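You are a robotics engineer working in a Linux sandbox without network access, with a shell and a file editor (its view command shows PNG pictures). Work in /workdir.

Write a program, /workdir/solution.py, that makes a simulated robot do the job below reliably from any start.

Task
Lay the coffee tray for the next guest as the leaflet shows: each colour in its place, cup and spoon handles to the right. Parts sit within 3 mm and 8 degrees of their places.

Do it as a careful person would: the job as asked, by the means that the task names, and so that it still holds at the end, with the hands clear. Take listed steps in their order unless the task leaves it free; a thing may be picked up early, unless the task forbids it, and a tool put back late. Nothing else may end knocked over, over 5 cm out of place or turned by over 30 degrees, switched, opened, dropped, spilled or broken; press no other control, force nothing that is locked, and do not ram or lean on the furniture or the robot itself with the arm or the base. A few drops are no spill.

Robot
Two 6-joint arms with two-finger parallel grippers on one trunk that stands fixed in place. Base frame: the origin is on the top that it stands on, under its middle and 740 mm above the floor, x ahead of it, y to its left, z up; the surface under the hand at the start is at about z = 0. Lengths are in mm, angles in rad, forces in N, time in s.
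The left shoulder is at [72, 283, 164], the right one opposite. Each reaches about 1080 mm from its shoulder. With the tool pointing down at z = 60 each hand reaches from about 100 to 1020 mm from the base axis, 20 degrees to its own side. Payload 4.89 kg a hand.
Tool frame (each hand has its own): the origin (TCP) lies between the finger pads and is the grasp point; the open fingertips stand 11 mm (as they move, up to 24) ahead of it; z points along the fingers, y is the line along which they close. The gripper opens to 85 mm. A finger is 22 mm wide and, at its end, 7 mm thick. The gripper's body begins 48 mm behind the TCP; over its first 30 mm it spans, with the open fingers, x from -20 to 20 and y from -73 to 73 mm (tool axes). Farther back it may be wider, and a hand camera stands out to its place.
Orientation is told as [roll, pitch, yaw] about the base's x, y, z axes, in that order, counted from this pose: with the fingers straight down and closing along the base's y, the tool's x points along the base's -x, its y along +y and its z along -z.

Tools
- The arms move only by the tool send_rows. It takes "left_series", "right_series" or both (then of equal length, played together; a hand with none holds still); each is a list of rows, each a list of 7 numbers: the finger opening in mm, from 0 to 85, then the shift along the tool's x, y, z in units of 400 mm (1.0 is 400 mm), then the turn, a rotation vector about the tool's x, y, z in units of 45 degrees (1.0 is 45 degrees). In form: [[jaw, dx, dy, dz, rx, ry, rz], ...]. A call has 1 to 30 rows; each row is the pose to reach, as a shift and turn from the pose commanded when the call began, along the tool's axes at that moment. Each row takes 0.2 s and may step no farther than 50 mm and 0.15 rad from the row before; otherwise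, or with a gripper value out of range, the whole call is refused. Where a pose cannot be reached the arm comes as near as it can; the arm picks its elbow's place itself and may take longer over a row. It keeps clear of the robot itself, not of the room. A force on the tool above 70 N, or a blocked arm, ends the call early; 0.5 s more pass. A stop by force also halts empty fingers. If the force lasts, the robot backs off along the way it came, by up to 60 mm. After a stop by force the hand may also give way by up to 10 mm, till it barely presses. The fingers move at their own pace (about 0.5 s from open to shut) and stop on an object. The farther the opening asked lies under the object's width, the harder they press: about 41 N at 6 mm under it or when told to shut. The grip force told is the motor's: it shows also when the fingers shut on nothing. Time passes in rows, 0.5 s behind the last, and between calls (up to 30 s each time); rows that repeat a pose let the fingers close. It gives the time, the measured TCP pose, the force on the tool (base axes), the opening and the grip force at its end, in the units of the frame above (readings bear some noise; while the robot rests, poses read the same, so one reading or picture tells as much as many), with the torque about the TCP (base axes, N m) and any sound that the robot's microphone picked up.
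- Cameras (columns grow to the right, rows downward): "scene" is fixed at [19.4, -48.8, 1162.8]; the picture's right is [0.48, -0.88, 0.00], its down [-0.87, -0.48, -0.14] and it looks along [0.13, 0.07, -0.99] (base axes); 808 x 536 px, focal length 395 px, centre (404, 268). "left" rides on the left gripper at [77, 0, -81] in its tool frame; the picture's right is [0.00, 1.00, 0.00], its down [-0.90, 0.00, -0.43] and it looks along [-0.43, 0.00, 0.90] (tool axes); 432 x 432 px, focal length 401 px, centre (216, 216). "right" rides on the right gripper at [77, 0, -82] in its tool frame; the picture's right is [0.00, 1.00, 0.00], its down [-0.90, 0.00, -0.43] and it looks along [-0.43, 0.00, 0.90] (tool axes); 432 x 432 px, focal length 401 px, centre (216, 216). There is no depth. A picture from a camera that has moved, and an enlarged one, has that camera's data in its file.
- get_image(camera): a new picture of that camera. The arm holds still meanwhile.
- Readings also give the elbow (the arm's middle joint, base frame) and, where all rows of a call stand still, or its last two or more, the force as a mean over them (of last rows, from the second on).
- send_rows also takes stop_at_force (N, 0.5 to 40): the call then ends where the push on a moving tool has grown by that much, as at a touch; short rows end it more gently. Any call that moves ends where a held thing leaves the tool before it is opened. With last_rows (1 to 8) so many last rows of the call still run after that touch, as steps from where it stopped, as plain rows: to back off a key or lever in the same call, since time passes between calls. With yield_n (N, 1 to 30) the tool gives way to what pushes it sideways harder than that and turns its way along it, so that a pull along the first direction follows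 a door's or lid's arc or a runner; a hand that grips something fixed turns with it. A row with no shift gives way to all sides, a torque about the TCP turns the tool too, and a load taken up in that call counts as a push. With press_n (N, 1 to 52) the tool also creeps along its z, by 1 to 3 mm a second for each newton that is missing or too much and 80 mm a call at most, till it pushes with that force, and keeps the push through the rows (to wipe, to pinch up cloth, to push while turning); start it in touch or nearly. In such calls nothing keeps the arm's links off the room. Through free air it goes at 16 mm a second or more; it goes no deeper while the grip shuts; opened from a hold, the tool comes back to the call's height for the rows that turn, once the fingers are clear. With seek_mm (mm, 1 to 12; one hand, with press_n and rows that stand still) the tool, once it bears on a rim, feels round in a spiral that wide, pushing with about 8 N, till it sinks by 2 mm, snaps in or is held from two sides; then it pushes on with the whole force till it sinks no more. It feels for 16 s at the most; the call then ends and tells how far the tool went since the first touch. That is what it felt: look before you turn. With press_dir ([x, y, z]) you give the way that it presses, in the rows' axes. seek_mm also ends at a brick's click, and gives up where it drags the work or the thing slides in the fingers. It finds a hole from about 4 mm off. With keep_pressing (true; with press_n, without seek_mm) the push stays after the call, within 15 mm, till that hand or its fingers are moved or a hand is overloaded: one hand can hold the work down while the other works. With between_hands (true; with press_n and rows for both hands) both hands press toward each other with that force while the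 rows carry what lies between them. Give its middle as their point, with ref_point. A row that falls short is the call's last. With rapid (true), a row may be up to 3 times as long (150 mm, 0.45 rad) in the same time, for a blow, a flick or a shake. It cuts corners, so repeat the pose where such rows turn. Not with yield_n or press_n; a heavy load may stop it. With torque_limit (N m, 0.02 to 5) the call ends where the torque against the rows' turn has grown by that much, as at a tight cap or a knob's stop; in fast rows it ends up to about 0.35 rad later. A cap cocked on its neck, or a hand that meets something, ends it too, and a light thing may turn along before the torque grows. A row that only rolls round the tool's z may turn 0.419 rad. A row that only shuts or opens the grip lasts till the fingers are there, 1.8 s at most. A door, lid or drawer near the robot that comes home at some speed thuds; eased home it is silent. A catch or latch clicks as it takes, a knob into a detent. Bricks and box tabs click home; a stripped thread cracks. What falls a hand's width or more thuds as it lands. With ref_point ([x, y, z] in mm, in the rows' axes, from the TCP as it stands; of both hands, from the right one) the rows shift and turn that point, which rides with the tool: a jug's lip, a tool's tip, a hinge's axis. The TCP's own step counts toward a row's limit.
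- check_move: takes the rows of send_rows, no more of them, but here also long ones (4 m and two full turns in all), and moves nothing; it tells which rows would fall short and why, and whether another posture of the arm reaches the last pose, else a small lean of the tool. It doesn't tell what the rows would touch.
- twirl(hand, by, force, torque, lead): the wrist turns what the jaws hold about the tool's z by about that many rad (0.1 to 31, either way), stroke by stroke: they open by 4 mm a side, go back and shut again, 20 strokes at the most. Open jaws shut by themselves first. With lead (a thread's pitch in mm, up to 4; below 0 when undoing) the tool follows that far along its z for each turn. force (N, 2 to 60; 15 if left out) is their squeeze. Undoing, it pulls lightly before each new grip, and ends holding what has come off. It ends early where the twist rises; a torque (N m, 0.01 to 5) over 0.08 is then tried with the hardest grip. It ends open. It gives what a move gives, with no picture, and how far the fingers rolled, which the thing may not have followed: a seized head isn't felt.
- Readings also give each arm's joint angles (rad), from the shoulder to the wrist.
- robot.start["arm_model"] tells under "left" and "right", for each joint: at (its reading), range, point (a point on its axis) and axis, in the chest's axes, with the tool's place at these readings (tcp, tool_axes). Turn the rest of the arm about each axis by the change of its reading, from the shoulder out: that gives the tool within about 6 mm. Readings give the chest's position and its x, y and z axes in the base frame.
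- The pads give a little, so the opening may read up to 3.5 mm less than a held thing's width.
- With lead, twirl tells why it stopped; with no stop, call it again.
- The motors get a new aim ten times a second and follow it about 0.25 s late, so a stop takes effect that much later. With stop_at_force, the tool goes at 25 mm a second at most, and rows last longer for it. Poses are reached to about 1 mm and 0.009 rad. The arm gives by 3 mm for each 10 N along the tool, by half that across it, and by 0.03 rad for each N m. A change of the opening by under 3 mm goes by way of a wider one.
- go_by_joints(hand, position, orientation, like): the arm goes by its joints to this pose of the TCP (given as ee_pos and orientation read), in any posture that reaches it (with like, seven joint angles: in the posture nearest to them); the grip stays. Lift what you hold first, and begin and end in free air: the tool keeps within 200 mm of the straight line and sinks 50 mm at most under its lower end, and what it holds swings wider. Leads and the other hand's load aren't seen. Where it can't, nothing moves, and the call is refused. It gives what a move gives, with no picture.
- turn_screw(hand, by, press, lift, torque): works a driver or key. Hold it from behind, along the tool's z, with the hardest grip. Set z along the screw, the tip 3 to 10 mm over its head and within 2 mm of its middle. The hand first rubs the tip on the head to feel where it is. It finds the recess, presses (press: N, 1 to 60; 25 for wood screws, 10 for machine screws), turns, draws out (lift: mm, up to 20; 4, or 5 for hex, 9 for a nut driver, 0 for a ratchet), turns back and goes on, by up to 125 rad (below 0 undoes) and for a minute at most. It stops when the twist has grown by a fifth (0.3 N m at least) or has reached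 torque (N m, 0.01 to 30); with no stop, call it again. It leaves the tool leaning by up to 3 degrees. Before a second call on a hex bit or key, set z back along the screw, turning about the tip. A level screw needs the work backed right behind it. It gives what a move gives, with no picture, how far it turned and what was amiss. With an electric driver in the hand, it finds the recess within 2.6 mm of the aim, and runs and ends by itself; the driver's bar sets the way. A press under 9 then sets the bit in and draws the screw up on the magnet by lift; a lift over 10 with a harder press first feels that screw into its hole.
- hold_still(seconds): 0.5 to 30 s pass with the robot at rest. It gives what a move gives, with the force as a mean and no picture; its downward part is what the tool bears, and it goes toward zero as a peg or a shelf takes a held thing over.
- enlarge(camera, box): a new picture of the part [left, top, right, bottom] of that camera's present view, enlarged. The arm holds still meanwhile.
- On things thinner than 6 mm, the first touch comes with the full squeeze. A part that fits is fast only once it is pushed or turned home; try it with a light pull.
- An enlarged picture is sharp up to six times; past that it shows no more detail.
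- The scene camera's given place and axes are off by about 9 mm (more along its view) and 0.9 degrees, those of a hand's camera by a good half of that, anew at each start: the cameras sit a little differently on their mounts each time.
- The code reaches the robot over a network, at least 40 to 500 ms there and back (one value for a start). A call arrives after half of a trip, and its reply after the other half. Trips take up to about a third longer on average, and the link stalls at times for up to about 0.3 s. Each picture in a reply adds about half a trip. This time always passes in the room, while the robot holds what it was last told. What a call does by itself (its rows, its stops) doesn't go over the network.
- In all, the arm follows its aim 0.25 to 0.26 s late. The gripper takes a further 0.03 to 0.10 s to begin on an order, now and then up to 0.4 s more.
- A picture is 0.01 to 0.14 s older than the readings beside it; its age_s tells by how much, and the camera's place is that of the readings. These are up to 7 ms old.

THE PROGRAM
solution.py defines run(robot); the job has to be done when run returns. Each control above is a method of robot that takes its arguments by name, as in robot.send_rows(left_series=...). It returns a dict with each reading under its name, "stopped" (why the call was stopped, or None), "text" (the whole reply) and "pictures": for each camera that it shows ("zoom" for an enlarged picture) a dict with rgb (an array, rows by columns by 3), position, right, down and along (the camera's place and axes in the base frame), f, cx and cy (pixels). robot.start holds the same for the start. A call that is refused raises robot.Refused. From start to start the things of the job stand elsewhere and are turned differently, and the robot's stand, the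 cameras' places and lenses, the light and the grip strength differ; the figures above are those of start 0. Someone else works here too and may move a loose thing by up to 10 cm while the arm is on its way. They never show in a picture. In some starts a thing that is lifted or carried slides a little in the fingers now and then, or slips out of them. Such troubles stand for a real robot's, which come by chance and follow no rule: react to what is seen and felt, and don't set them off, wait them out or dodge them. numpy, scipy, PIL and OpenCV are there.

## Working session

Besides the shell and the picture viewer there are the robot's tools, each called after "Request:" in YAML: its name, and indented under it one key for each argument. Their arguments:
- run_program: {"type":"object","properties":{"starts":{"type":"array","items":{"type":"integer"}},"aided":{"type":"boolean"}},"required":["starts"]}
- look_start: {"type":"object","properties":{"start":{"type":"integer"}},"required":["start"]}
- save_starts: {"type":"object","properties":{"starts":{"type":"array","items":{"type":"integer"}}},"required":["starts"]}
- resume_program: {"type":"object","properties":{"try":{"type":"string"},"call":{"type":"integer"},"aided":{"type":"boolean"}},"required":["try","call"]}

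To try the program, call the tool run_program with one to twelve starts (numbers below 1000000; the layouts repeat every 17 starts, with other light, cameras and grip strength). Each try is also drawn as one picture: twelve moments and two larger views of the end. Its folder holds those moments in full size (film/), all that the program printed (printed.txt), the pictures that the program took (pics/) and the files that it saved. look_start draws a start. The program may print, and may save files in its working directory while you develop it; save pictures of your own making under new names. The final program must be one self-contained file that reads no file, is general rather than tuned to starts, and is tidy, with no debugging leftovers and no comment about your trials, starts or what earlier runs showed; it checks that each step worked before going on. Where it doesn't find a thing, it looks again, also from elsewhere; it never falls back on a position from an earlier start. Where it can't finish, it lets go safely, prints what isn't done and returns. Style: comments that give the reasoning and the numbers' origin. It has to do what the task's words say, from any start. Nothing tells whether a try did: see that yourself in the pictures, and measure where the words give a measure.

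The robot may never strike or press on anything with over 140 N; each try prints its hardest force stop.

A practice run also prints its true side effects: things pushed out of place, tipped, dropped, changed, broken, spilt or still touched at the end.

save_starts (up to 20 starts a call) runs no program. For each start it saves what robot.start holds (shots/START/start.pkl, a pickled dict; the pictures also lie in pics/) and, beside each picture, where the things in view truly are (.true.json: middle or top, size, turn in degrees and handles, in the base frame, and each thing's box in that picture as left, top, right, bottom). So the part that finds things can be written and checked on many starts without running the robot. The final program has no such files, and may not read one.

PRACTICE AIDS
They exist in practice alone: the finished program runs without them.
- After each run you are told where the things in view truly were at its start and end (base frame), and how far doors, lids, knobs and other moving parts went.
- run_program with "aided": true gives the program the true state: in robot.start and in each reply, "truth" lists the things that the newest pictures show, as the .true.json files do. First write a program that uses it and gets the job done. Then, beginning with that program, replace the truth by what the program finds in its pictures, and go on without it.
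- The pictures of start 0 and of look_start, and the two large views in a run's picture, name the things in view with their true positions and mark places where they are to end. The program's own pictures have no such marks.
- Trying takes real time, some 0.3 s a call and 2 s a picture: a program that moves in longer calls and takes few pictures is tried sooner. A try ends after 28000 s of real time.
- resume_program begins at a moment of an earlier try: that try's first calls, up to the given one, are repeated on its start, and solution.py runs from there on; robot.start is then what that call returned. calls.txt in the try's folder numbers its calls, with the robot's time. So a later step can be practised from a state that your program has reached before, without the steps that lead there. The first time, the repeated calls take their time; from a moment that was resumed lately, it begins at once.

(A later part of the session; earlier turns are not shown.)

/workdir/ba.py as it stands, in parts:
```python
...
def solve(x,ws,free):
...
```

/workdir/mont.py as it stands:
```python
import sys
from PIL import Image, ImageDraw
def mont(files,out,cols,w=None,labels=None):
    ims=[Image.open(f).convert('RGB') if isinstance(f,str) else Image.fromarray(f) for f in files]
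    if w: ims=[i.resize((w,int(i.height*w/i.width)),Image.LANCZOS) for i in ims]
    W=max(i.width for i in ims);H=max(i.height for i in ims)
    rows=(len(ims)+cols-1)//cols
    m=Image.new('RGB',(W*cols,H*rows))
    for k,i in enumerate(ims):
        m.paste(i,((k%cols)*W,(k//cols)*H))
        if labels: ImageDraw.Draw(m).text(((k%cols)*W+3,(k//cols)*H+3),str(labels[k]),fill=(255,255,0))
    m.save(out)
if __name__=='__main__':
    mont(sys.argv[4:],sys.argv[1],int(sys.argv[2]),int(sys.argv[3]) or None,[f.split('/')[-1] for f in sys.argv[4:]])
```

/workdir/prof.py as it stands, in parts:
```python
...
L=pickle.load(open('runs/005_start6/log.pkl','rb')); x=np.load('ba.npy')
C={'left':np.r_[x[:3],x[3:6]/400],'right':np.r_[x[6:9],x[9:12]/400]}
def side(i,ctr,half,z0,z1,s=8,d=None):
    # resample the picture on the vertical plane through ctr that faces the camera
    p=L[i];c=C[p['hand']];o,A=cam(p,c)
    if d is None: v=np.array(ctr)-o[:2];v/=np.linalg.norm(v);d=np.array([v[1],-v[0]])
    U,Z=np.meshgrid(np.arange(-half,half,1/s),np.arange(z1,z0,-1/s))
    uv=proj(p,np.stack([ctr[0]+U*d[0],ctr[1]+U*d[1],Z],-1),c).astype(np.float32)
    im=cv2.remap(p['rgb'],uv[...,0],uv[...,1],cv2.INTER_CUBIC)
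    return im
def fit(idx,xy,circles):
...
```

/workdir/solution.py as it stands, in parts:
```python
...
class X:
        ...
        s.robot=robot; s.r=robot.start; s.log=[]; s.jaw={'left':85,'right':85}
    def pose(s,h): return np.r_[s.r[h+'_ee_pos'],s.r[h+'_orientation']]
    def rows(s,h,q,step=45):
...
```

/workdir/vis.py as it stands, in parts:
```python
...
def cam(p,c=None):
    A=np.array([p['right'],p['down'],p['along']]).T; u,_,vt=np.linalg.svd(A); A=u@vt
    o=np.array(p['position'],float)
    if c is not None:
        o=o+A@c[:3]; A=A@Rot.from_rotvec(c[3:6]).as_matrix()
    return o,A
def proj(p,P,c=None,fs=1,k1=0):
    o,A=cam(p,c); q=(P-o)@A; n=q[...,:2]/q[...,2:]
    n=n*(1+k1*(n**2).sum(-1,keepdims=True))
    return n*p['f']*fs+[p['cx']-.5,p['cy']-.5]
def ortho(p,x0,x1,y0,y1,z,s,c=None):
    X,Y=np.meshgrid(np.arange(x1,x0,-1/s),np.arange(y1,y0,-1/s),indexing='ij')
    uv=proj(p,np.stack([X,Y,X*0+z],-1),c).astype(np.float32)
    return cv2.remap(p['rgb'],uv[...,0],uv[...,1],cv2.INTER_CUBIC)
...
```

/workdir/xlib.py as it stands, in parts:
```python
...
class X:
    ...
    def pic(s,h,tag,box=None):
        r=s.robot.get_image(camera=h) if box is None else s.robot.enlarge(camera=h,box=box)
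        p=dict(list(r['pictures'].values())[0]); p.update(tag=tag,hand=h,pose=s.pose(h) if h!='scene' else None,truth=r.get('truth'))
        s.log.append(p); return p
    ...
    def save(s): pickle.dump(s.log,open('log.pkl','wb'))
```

View /workdir/v/a.png

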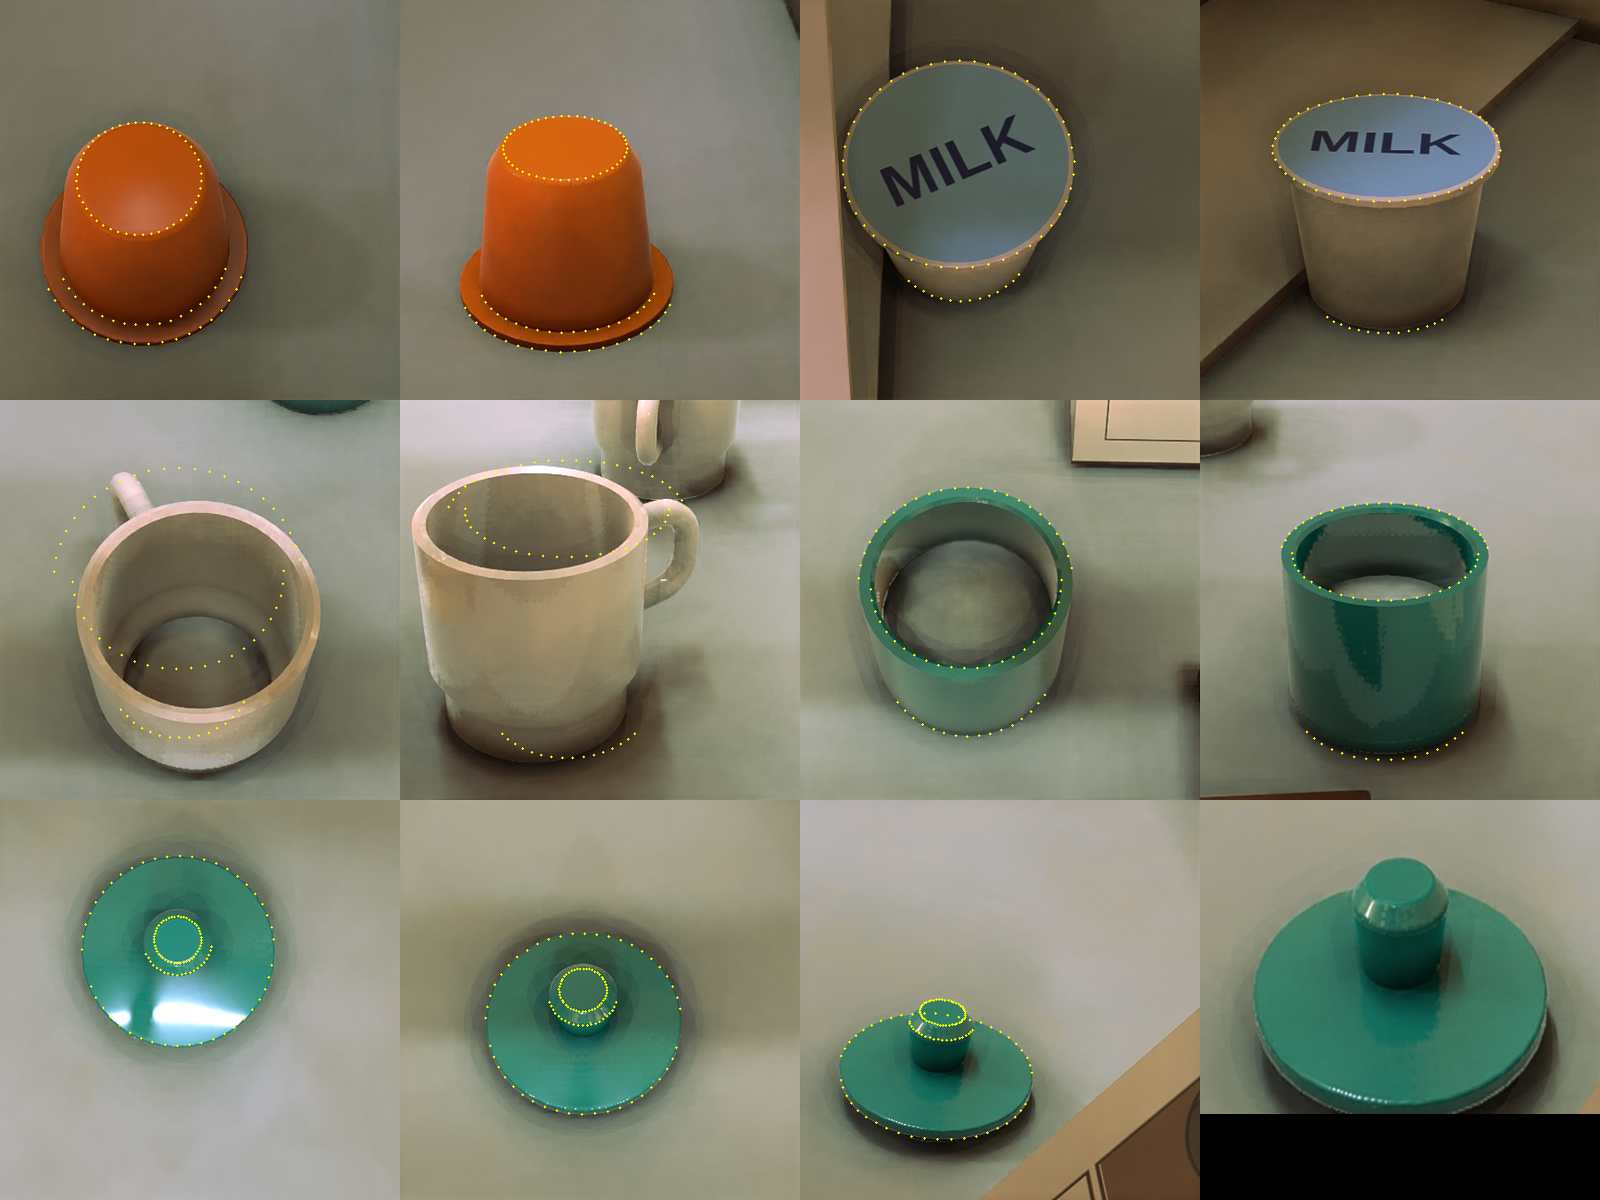

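```bash
cd /workdir; sed -i '/^ims=\[\]/,$d' prof.py; cat > prof2.py <<'E'
from prof import *
ims=[]
for idx,c,yaw in(([27,28,29],[321,330],26),([30,31,32],[358,452],-105)):
    d=np.array([np.cos(np.radians(yaw)),np.sin(np.radians(yaw))]);a=c-11.5*d;print(a)
    fit(idx,a,[(27,56,-1,0.),(24,56,0,1),(23.5,0,.5,1)])
def grid(im,x0,x1,y0,y1,s,st=10):
    im=im.copy()
    for k in range(int(np.ceil(y0/st))*st,int(y1),st):
        u=int((y1-k)*s);cv2.line(im,(u,0),(u,im.shape[0] if k%50==0 else 8),(255,255,0));cv2.putText(im,str(k),(u-12,20),0,.35,(255,255,0))
    for k in range(int(np.ceil(x0/st))*st,int(x1),st):
        v=int((x1-k)*s);cv2.line(im,(0,v),(im.shape[1] if k%50==0 else 8,v),(255,255,0));cv2.putText(im,str(k),(10,v+4),0,.35,(255,255,0))
    return im
def O(i,x0,x1,y0,y1,z,s):
    return grid(ortho(L[i],x0,x1,y0,y1,z,s,C[L[i]['hand']]),x0,x1,y0,y1,s)
def tri(obs):
    M=np.zeros((3,3));b=np.zeros(3)
    for i,u,v in obs:
        p=L[i];o,A=cam(p,C[p['hand']]);d=A@[(431-u+.5-p['cx'])/p['f'],(431-v+.5-p['cy'])/p['f'],1];d/=np.linalg.norm(d)
        Q=np.eye(3)-np.outer(d,d);M+=Q;b+=Q@o
    return np.linalg.solve(M,b)
if __name__=='__main__':
  for a,b,c in [((939,609),(1366,595),(165,996)),((937,667),(1359,643),(221,1004)),((935,727),(1352,695),(278,1013)),((931,788),(1345,751),(335,1021))]:
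    print('peg',tri([(17,a[0]-864,a[1]-432),(18,b[0]-1296,b[1]-432)])-[306,40.55,0])
  for a,b,c in [((1143,611),(1568,597),0),((1143,670),(1570,643),0),((1144,729),(1573,696),0),((1144,791),(1576,752),0)]:
    print('peg',tri([(17,a[0]-864,a[1]-432),(18,b[0]-1296,b[1]-432)])-[306,40.55,0])
  print('handle end',tri([(23,354,279),(24,587-432,374),(25,1016-864,334)]),tri([(23,354,175),(24,697-432,368),(25,1137-864,327)]))
  print('rest peg',tri([(23,315,149),(24,722-432,325),(25,1158-864,294)]),tri([(23,151,148),(24,703-432,175),(25,1135-864,187)]))
  print('rest corner',tri([(23,354,133),(24,748-432,379),(25,1192-864,361)]),tri([(23,107,329),(24,538-432,158),(25,974-864,196)]))
  print('rack corner',tri([(54,534-432,818-432),(55,1218-864,765-432)]),tri([(54,549-432,558-432),(55,886-864,751-432)]))
  ims=[O(23,180,275,250,380,15,5),O(24,180,275,250,380,15,5),O(17,190,285,-140,-10,25,5),O(54,240,410,-400,-180,71,3)]
  ims+=[side(29,[310.7,325],60,-10,70,5,d=np.array([np.cos(np.radians(26)),np.sin(np.radians(26))])),side(59,[581,-219],30,-10,45,8)]
  mont(ims,'v/a.png',3)
E
python3 prof2.py
```

```text
[310.66 324.96]
cup [310.86 324.54]  [27.41 55.51 24.15 55.49 24.83  2.54] 0.26553943148006487
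[360.98 463.11]
cup2 [360.94 461.91]  [27.49 55.44 24.17 55.4  23.24  0.75] 0.3503732830794159
peg [-43.98 -90.03  31.69]
peg [-60.38 -90.04  31.63]
peg [-76.9  -90.19  31.92]
peg [-93.13 -90.16  32.21]
peg [ -43.67 -146.93   30.86]
peg [ -60.73 -146.7    32.64]
peg [ -76.78 -146.94   31.76]
peg [ -93.33 -146.86   32.65]
handle end [207.37 260.48  17.81] [243.01 260.18  18.6 ]
rest peg [251.97 273.72  18.55] [251.61 330.26  18.44]
rest corner [260.74 257.81   5.23] [189.74 346.56   5.72]
rack corner [ 269.97 -254.32   18.81] [ 383.97 -253.65   19.02]
```

View /workdir/v/a.png

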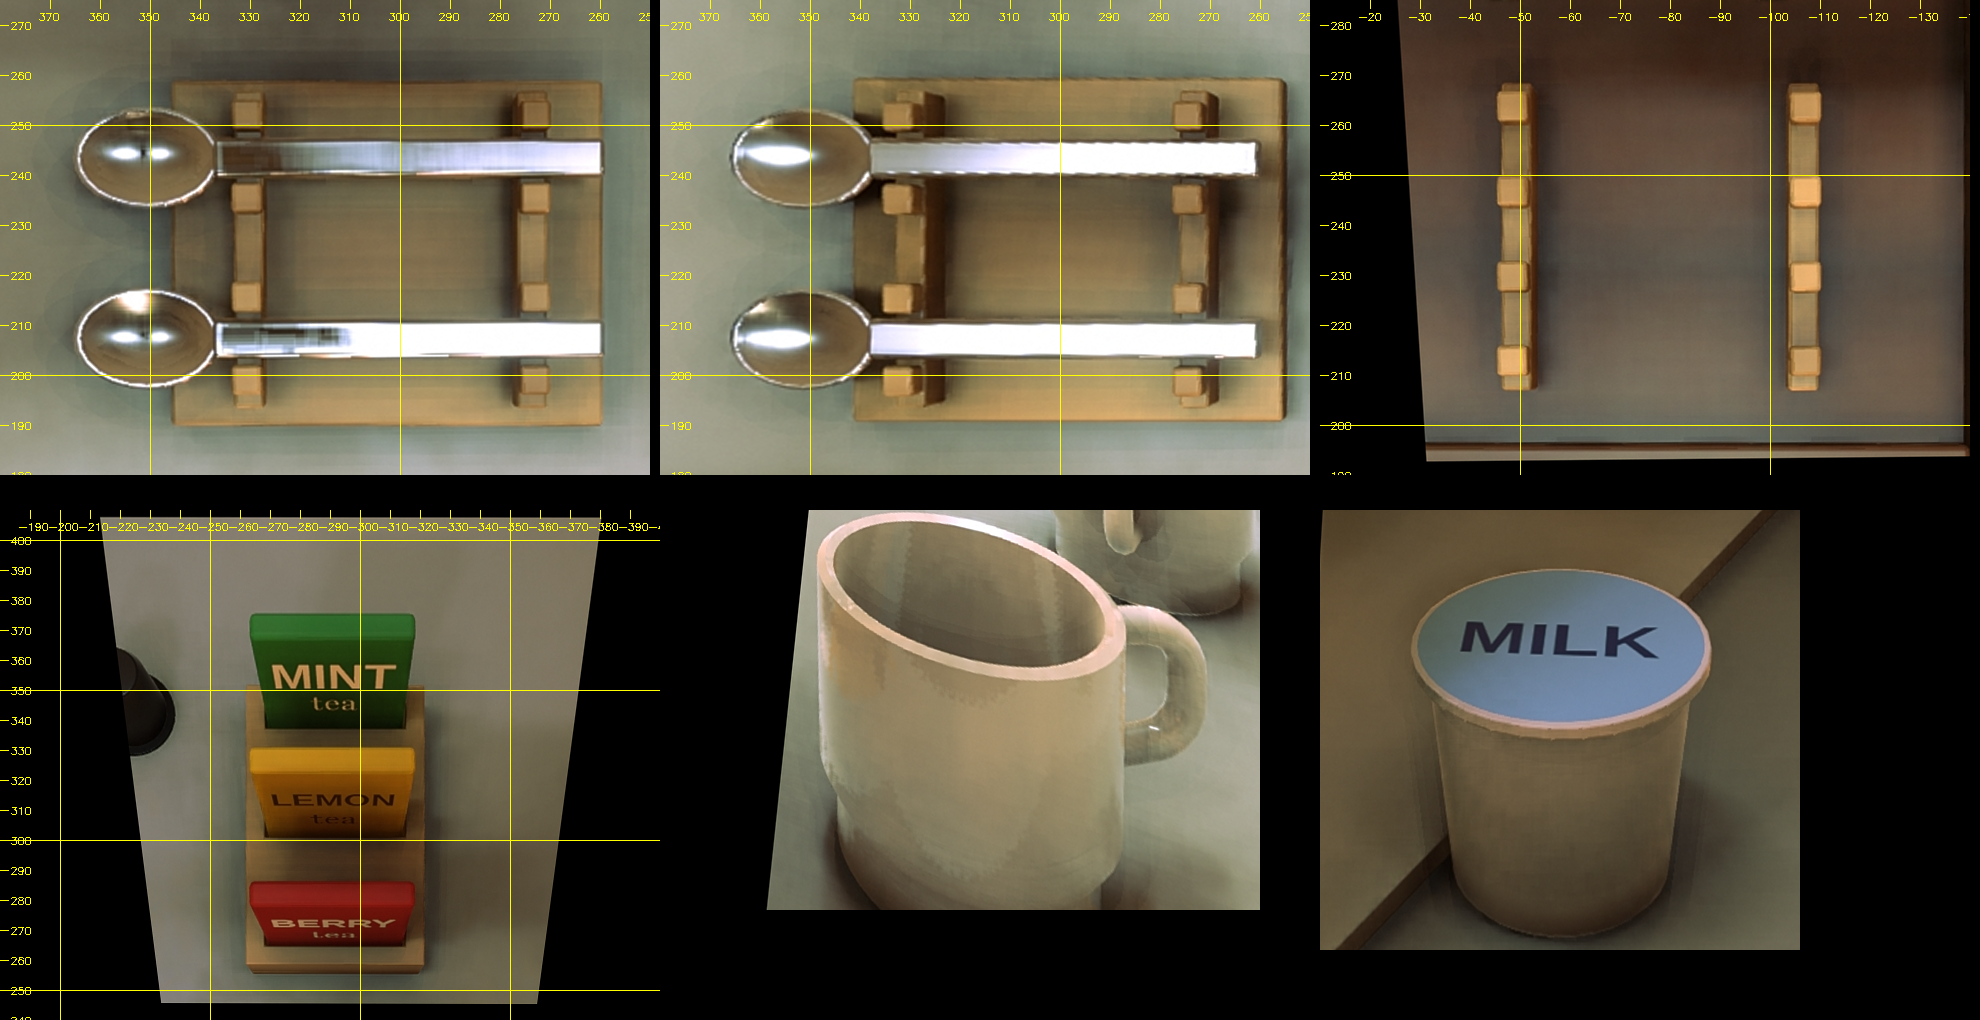

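```bash
cd /workdir; cat > leaf.py <<'E'
from prof2 import *
import json
from PIL import Image
def load(f,hand):
    p=json.load(open(f+'.json'));p['rgb']=np.array(Image.open(f+'.png').convert('RGB'));p['hand']=hand;return p
A=load('runs/004_start6/pics/006_left','left');Z=load('runs/004_start6/pics/007_zoom','left')
def plane(p,x0,ang,s,u0=-215,u1=215,v0=-5,v1=305):
    U,Vv=np.meshgrid(np.arange(u0,u1,1/s),np.arange(v1,v0,-1/s))
    P=np.stack([x0+Vv*np.cos(ang),46-U,Vv*np.sin(ang)],-1)
    uv=proj(p,P,C.get(p['hand'])).astype(np.float32)
    return cv2.remap(p['rgb'],uv[...,0],uv[...,1],cv2.INTER_LINEAR)
from scipy.optimize import minimize
def cost(y):
    t=0
    a=cv2.GaussianBlur(plane(A,y[0],y[1]/100,1,-100,130,10,130).mean(-1),(0,0),1);a=(a-a.mean())/a.std()
    b=cv2.GaussianBlur(plane(L[2],y[0],y[1]/100,1,-100,130,10,130).mean(-1),(0,0),1);b=(b-b.mean())/b.std()
    return -(a*b).mean()
r=minimize(cost,[484,108],method='Nelder-Mead');print(r.x,r.fun,np.degrees(r.x[1]/100))
x0,an=r.x[0],r.x[1]/100
im=plane(L[2],x0,an,3,v1=170)
z=plane(Z,x0,an,9,40,175,0,100)
for k in range(40,175,5): cv2.line(z,((k-40)*9,0),((k-40)*9,10),(255,255,0)); k%10 or cv2.putText(z,str(k),((k-40)*9-10,22),0,.4,(0,0,255))
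for k in range(0,100,5): cv2.line(z,(0,(100-k)*9),(10,(100-k)*9),(255,255,0)); cv2.putText(z,str(k),(12,(100-k)*9+4),0,.4,(0,0,255))
for k in range(-200,215,20): cv2.line(im,((k+215)*3,0),((k+215)*3,10),(0,0,255)); cv2.putText(im,str(k),((k+215)*3-10,22),0,.4,(0,0,255))
for k in range(0,170,10): cv2.line(im,(0,(170-k)*3),(10,(170-k)*3),(0,0,255)); cv2.putText(im,str(k),(12,(170-k)*3+4),0,.4,(0,0,255))
out=np.zeros((im.shape[0]+z.shape[0],im.shape[1],3),np.uint8);out[:im.shape[0]]=im;out[im.shape[0]:,:z.shape[1]]=z
Image.fromarray(out).save('v/a.png')
# mast and wall from the scene cameras
ims=[]
for s in(9,12,1):
    p=pickle.load(open(f'shots/{s}/start.pkl','rb'))['pictures']['scene'];im=cv2.resize(p['rgb'],None,fx=2,fy=2)
    for x in range(-200,101,50):
        for z in range(0,701,50):
            q=proj(p,np.array([x,0.,z]))*2+.5;cv2.circle(im,(int(q[0]),int(q[1])),3,(255,255,0) if x else (255,0,0),-1)
    q=proj(p,np.array([-50,0.,200]))*2;a,b=int(max(q[0]-330,0)),int(max(q[1]-400,0))
    ims.append(im[b:b+760,a:a+660].copy())
mont(ims,'v/b.png',3)
E
python3 leaf.py
```

```text
[310.66 324.96]
cup [310.86 324.54]  [27.41 55.51 24.15 55.49 24.83  2.54] 0.26553943148006487
[360.98 463.11]
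cup2 [360.94 461.91]  [27.49 55.44 24.17 55.4  23.24  0.75] 0.3503732830794159
[479.8  101.82] -0.9842854296135036 58.34020847318573
```

View /workdir/v/a.png

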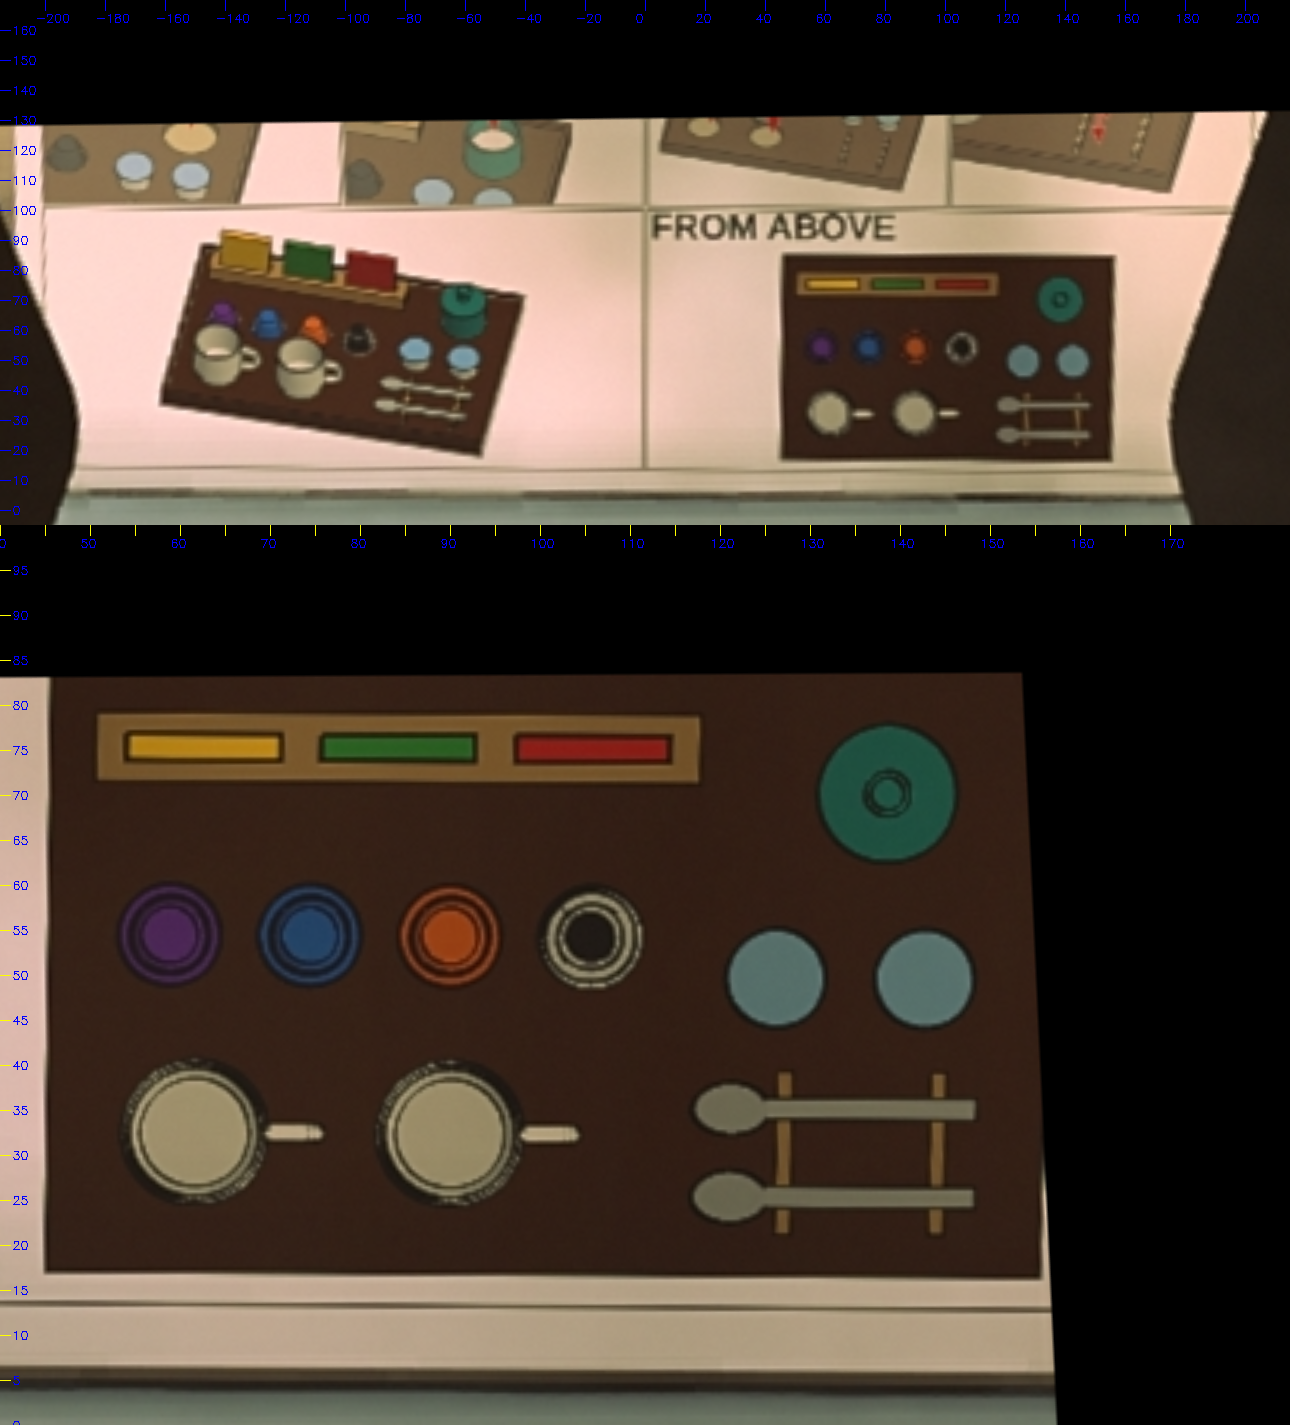

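View /workdir/v/b.png

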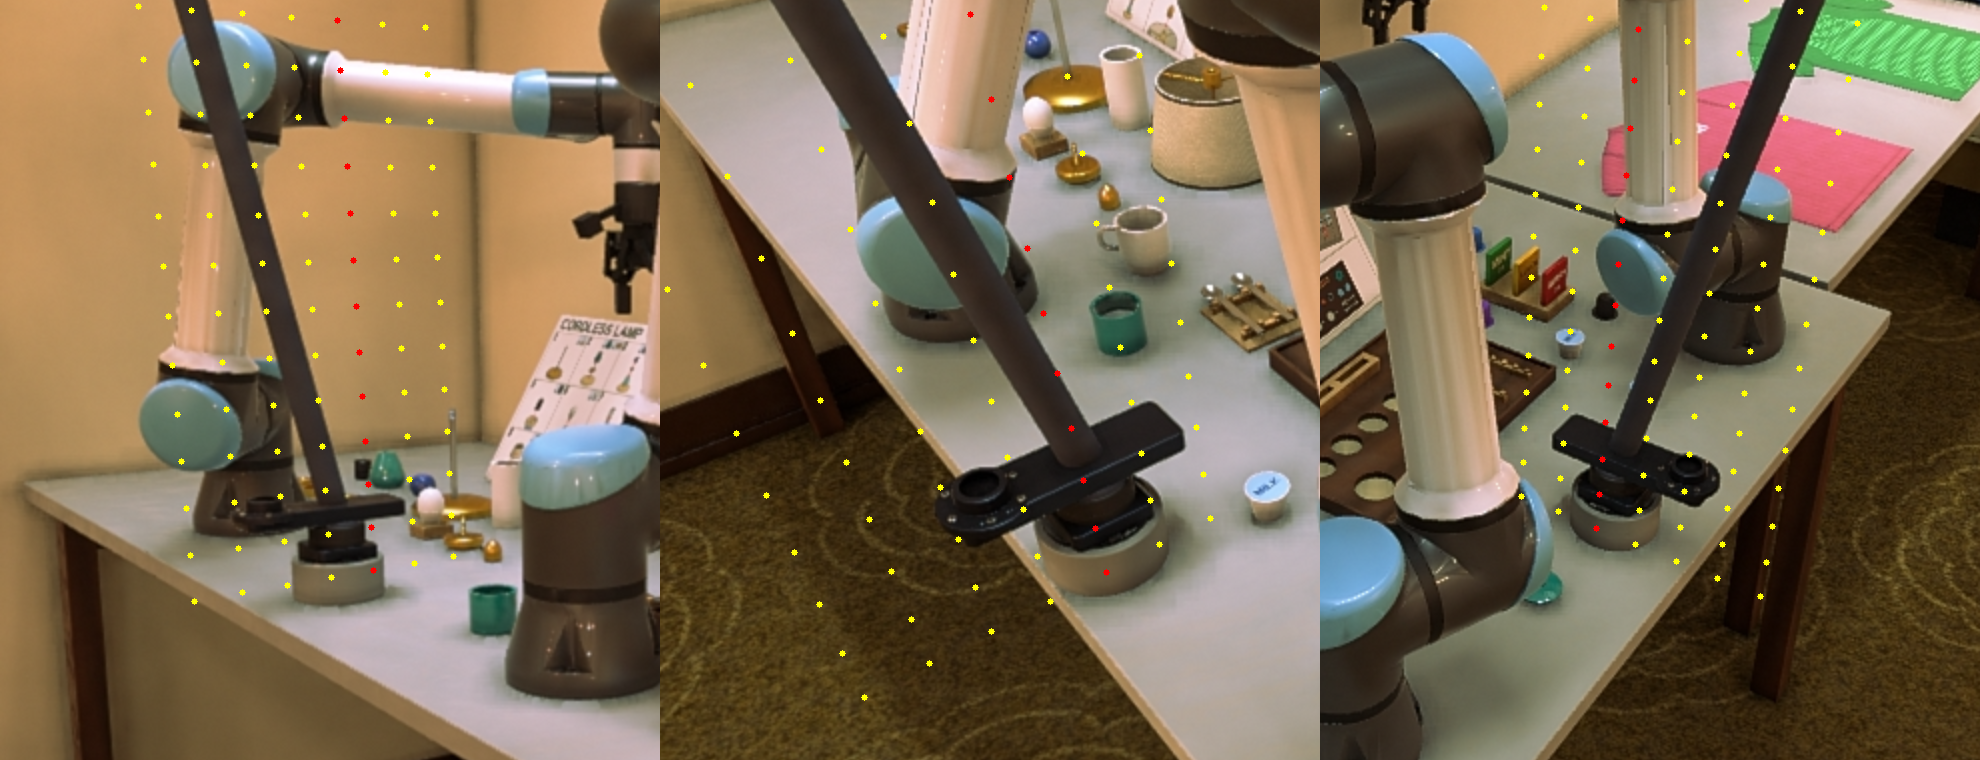

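```bash
mkdir -p /workdir/src; cd /workdir/src; cat > a_head.py <<'E'
"""Lay the coffee tray as its leaflet shows.

The hand cameras do all the measuring. The program
  1. finds the tray and, on its pattern of seats, calibrates each hand camera's mount,
  2. reads from the leaflet's "FROM ABOVE" panel which colour goes where,
  3. surveys the table for the parts,
  4. lays them in the leaflet's order: a close look, the grip, a look at how the part sits in
     the fingers, a guarded descent, and a look at the result,
  5. checks the whole tray once more and moves the hands clear.

Lengths are in mm, angles in rad, and poses are 4 x 4 matrices in the base frame.
"""
import itertools
from dataclasses import dataclass, field

import cv2
import numpy as np
from scipy import ndimage
from scipy.optimize import linear_sum_assignment
from scipy.spatial.transform import Rotation

inv = np.linalg.inv
norm = np.linalg.norm


class Mishap(Exception):
    """A step did not go as planned; the caller may look again and retry."""


# ---------------------------------------------------------------------------------- geometry

def frame(position=(0, 0, 0), yaw=0.0, pitch=0.0, roll=0.0):
    (cr, cp, cy), (sr, sp, sy) = np.cos([roll, pitch, yaw]), np.sin([roll, pitch, yaw])
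    return np.array([[cy * cp, cy * sp * sr - sy * cr, cy * sp * cr + sy * sr, position[0]],
                     [sy * cp, sy * sp * sr + cy * cr, sy * sp * cr - cy * sr, position[1]],
                     [-sp, cp * sr, cp * cr, position[2]],
                     [0, 0, 0, 1]])


# The tool's axes when its orientation reads [0, 0, 0].
FINGERS_DOWN = np.diag([-1.0, 1.0, -1.0, 1.0])


def tool_frame(position, yaw=0.0, pitch=0.0, roll=0.0):
    return frame(position, yaw, pitch, roll) @ FINGERS_DOWN


def angles(pose):
    """Yaw, pitch and roll, as frame() takes them."""
    return np.array([np.arctan2(pose[1, 0], pose[0, 0]), np.arcsin(np.clip(-pose[2, 0], -1, 1)),
                     np.arctan2(pose[2, 1], pose[2, 2])])


def rotvec(pose):
    return Rotation.from_matrix(pose[:3, :3]).as_rotvec()


def apply(pose, points):
    return np.asarray(points, float) @ pose[:3, :3].T + pose[:3, 3]


def shifted(pose, shift):
    return frame(shift) @ pose


def wrap(angle):
    return (angle + np.pi) % (2 * np.pi) - np.pi


def unit(vectors):
    return vectors / np.maximum(norm(vectors, axis=-1, keepdims=True), 1e-9)


def ring(radius, z, centre=(0, 0), count=48):
    turn = np.arange(count) * 2 * np.pi / count
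    return np.c_[centre[0] + radius * np.cos(turn), centre[1] + radius * np.sin(turn),
                 np.full(count, float(z))]


def lathe(*profile):
    return np.vstack([ring(radius, z) for radius, z in profile])


def oblong(half_x, half_y, z, centre=(0, 0)):
    return np.array([[centre[0] + sx * half_x, centre[1] + sy * half_y, z]
                     for sx, sy in ((1, 1), (-1, 1), (-1, -1), (1, -1))], float)


def block(half_x, half_y, bottom, top, centre=(0, 0)):
    return np.vstack([oblong(half_x, half_y, z, centre) for z in (bottom, top)])


def grid(xs, ys, z=0.0):
    return np.array([[x, y, z] for x in xs for y in ys], float)


E
cat > b_things.py <<'E'
# ------------------------------------------------------------------- the things and their sizes
# Sizes were triangulated from calibrated close-ups of the things themselves.

@dataclass(eq=False)
class Shape:
    """What a camera sees of a thing, in its own frame (origin under its middle, z up)."""
    hulls: list                                 # convex pieces; their union gives the silhouette
    faces: list = field(default_factory=list)   # outlines drawn on its upper side


# The tray's frame: origin on the table under its middle, x away from the guest, y to the left.
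TRAY_HALF = (115.0, 185.0)
TRAY_TOP, SEAT_FLOOR, TRAY_RIM, HOLDER_TOP, RAIL_TOP, PEG_TOP = 18.0, 9.5, 25.0, 36.5, 26.0, 32.0
SLOTS = [(82.0, y) for y in (127.0, 55.0, -17.0)]
SLOT_HALF = (5.3, 29.2)
CAPSULE_SEATS = [(12.0, y) for y in (139.0, 87.0, 35.0, -17.0)]
MILK_SEATS = [(-3.0, -86.0), (-3.0, -141.0)]
POT_SEAT = (66.0, -126.0)
CUP_SEATS = [(-62.0, 129.0), (-62.0, 34.0)]
SPOON_LANES = [(-52.0, -108.0), (-85.0, -108.0)]
RAILS = (-90.0, -147.0)
RECESSES = ([(seat, 19.1) for seat in CAPSULE_SEATS] + [(seat, 15.3) for seat in MILK_SEATS]
            + [(seat, 24.8) for seat in CUP_SEATS] + [(POT_SEAT, 25.7)])
TRAY = Shape([], [ring(radius, (TRAY_TOP + SEAT_FLOOR) / 2, seat) for seat, radius in RECESSES]
             + [oblong(*SLOT_HALF, HOLDER_TOP, slot) for slot in SLOTS]
             + [oblong(13.0, 111.0, HOLDER_TOP, SLOTS[1]), oblong(*TRAY_HALF, TRAY_RIM)])

# The leaflet's frame: origin under the middle of its lower edge, axes as the tray's. It is an A3
# sheet that leans back on a stand, and its panel shows the tray at a scale of 0.3.
SHEET_HALF, SHEET_TOP, SHEET_LEAN, STAND_DEPTH = 210.0, 265.0, np.radians(60), 193.0
PANEL = frame(pitch=-SHEET_LEAN) @ frame((49.0, -100.5, 0)) @ np.diag([0.3, 0.3, 0.3, 1])
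LEAFLET = Shape([], [apply(PANEL, outline) for outline in
                     [oblong(*TRAY_HALF, 0), oblong(13.0, 111.0, 0, SLOTS[1]),
                      ring(25.5, 0, POT_SEAT)] + [ring(18.5, 0, seat) for seat in MILK_SEATS]
                     + [ring(23.5, 0, seat) for seat in CUP_SEATS]])

# The job's stretch of table in the tray's frame. The wall is at its back, and other people's
# things stand beyond its ends.
AREA_X, AREA_Y = (-340.0, 385.0), (-540.0, 500.0)

CUP_BODY = Shape([lathe((23.5, 0), (23.5, 13)), lathe((27.4, 13), (27.4, 55.7))],
                 [ring(27.4, 55.7), ring(24.2, 55.7)])
HANDLE_LINE = [(27, 47.5), (38, 47.5), (44, 44), (46.3, 38), (46.3, 32), (44, 26), (38, 22.5),
               (27, 22.5)]
HANDLE_SECTION = 3.2 * unit(np.array([p for p in itertools.product((-1., 0, 1), repeat=3) if any(p)]))
CUP_HANDLE = Shape([np.vstack([HANDLE_SECTION + (r, 0, z) for r, z in piece])
                    for piece in zip(HANDLE_LINE, HANDLE_LINE[1:])])
SPOON_BOWL = ring(1, 0) * (14.0, 9.6, 0) + (-38.8, 0, 5.0)
SHAPES = {
    "packet": Shape([block(28, 4.5, 0, 65.7)], [oblong(28, 4.5, 65.7)]),
    "capsule": Shape([lathe((18.5, 0), (18.5, 1.2)), lathe((15.3, 1.2), (12.3, 25), (10.2, 28.6))]),
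    "milk": Shape([lathe((13, 0), (15.8, 27.3)), lathe((18.8, 27.3), (18.8, 28.6))],
                  [ring(18.8, 28.6)]),
    "pot": Shape([lathe((25, 0), (25, 43.6))], [ring(25, 43.6), ring(22.2, 43.6)]),
    "lid": Shape([lathe((21, 0), (21, 6)), lathe((25.4, 6), (25.4, 8.8)),
                  lathe((7, 8.8), (8.5, 24), (5.8, 26.7))]),
    "cup": Shape(CUP_BODY.hulls + CUP_HANDLE.hulls, CUP_BODY.faces),
    "spoon": Shape([block(38.8, 3.5, 0, 4.0, (13.7, 0)), SPOON_BOWL]),
}


E
cat > c_vision.py <<'E'
# ------------------------------------------------------------------------------------- vision

def tip_lead(opening):
    """How far the fingertips stand ahead of the TCP: 11 mm open, 24 mm shut, on a 57 mm link."""
    return 11 + (np.sqrt(57.15 ** 2 - (opening / 2 - 4.9) ** 2) - 43.04) * 13 / 14.11


def camera_frame(picture):
    pose = frame(picture["position"])
    left, _, right = np.linalg.svd(np.c_[picture["right"], picture["down"], picture["along"]])
    pose[:3, :3] = left @ right
    return pose


class View:
    """A picture from a hand camera, whose given pose is corrected by the arm's calibration."""

    def __init__(self, picture, arm):
        self.arm, self.tool = arm, arm.pose
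        self.rgb = picture["rgb"].astype(np.float32)
        self.given = camera_frame(picture)
        self.f = picture["f"]
        self.centre = np.array([picture["cx"], picture["cy"]]) - 0.5
        self.size = np.array(self.rgb.shape[1::-1])
        # The square root evens out the contrast of edges in light and dark places.
        self.tones = 16 * np.sqrt(self.rgb + 4)
        self.flow = self._edge_flow()
        self.open = self._open_pixels(arm.width)

    @property
    def pose(self):
        return self.given @ self.arm.mount

    def project(self, points, pose=None):
        local = apply(inv(self.pose if pose is None else pose), points)
        return local[..., :2] / np.maximum(local[..., 2:], 1) * self.f + self.centre

    def pixel_size(self, point):
        return norm(point - self.pose[:3, 3]) / self.f

    def _edge_flow(self):
        """Edge direction per pixel as a complex number of doubled angle, of length 0 to 1."""
        dx = ndimage.gaussian_filter(self.tones, (1, 1, 0), order=(0, 1, 0))
        dy = ndimage.gaussian_filter(self.tones, (1, 1, 0), order=(1, 0, 0))
        gradient = dx + 1j * dy
        power = (abs(gradient) ** 2).sum(-1)
        # Most of any picture is plain, so the median tells the grain.
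        self.grain = np.sqrt(np.median(power))
        return ((gradient ** 2).sum(-1) / (power + (2 + 2 * self.grain) ** 2)).astype(np.complex64)

    def _open_pixels(self, width):
        """The pixels that the hand's own fingers leave free."""
        free = np.ones(self.rgb.shape[:2], np.uint8)
        lead = tip_lead(width)
        for side in (-1, 1):
            finger = np.vstack([oblong(12, 4.7, lead + 1, (0, side * (width / 2 + 3.5))),
                                oblong(14, 14, -30, (0, side * (width / 2 + 13)))])
            corners = self.project(apply(self.tool, finger)).round().astype(np.int32)
            cv2.fillConvexPoly(free, cv2.convexHull(corners), 0)
        return cv2.erode(free, np.ones((5, 5), np.uint8), borderValue=0) > 0

    def at(self, image, pixels):
        index = np.clip(np.rint(pixels).astype(int), 0, self.size - 1)
        return image[index[..., 1], index[..., 0]]

    def shows(self, points):
        return self.at(self.open, self.project(points))

    def colour(self, points):
        """Median colour at those of the points that are in the picture."""
        points = points[self.shows(points)]
        if not len(points):
            return np.full(3, np.nan)
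        return np.median(self.at(self.rgb, self.project(points)), axis=0)

    def find_edges(self, pixels, normals, reach, darkening=False):
        """Distance along each normal to the strongest edge within reach, and its strength."""
        steps = np.arange(-reach - 2, reach + 2.25, 0.5)
        line = (pixels[:, None] + normals[:, None] * steps[:, None]).astype(np.float32)
        tones = cv2.remap(self.tones, line[..., 0], line[..., 1], cv2.INTER_LINEAR,
                          borderMode=cv2.BORDER_REPLICATE)
        slope = 2 * ndimage.gaussian_filter1d(tones, 1.5, axis=1, order=1)
        strength = -slope.sum(-1) / np.sqrt(3) if darkening else norm(slope, axis=-1)
        peaks = np.zeros_like(strength)
        peaks[:, 1:-1] = strength[:, 1:-1] * ((strength[:, 1:-1] >= strength[:, :-2])
                                              & (strength[:, 1:-1] > strength[:, 2:]))
        best = (peaks * np.exp(-(steps / reach) ** 2 / 2))[:, 3:-3].argmax(1) + 3
        rows = np.arange(len(best))
        before, peak, after = (strength[rows, best + k] for k in (-1, 0, 1))
        between = np.clip((before - after) / np.minimum(before - 2 * peak + after, -1e-6), -1, 1)
        return steps[best] + between / 4, peaks[rows, best]


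def along_polygon(corners, pixels, spacing):
    """Evenly spaced points of a closed polygon, with the outward normals of its picture."""
    sides = np.roll(pixels, -1, 0) - pixels
    lengths = norm(sides, axis=1)
    ends = np.cumsum(lengths)
    run = np.arange(min(spacing, ends[-1]) / 2, ends[-1], spacing)
    side = np.searchsorted(ends, run)
    share = 1 - (ends[side] - run) / lengths[side]
    points = corners[side] + share[:, None] * (np.roll(corners, -1, 0) - corners)[side]
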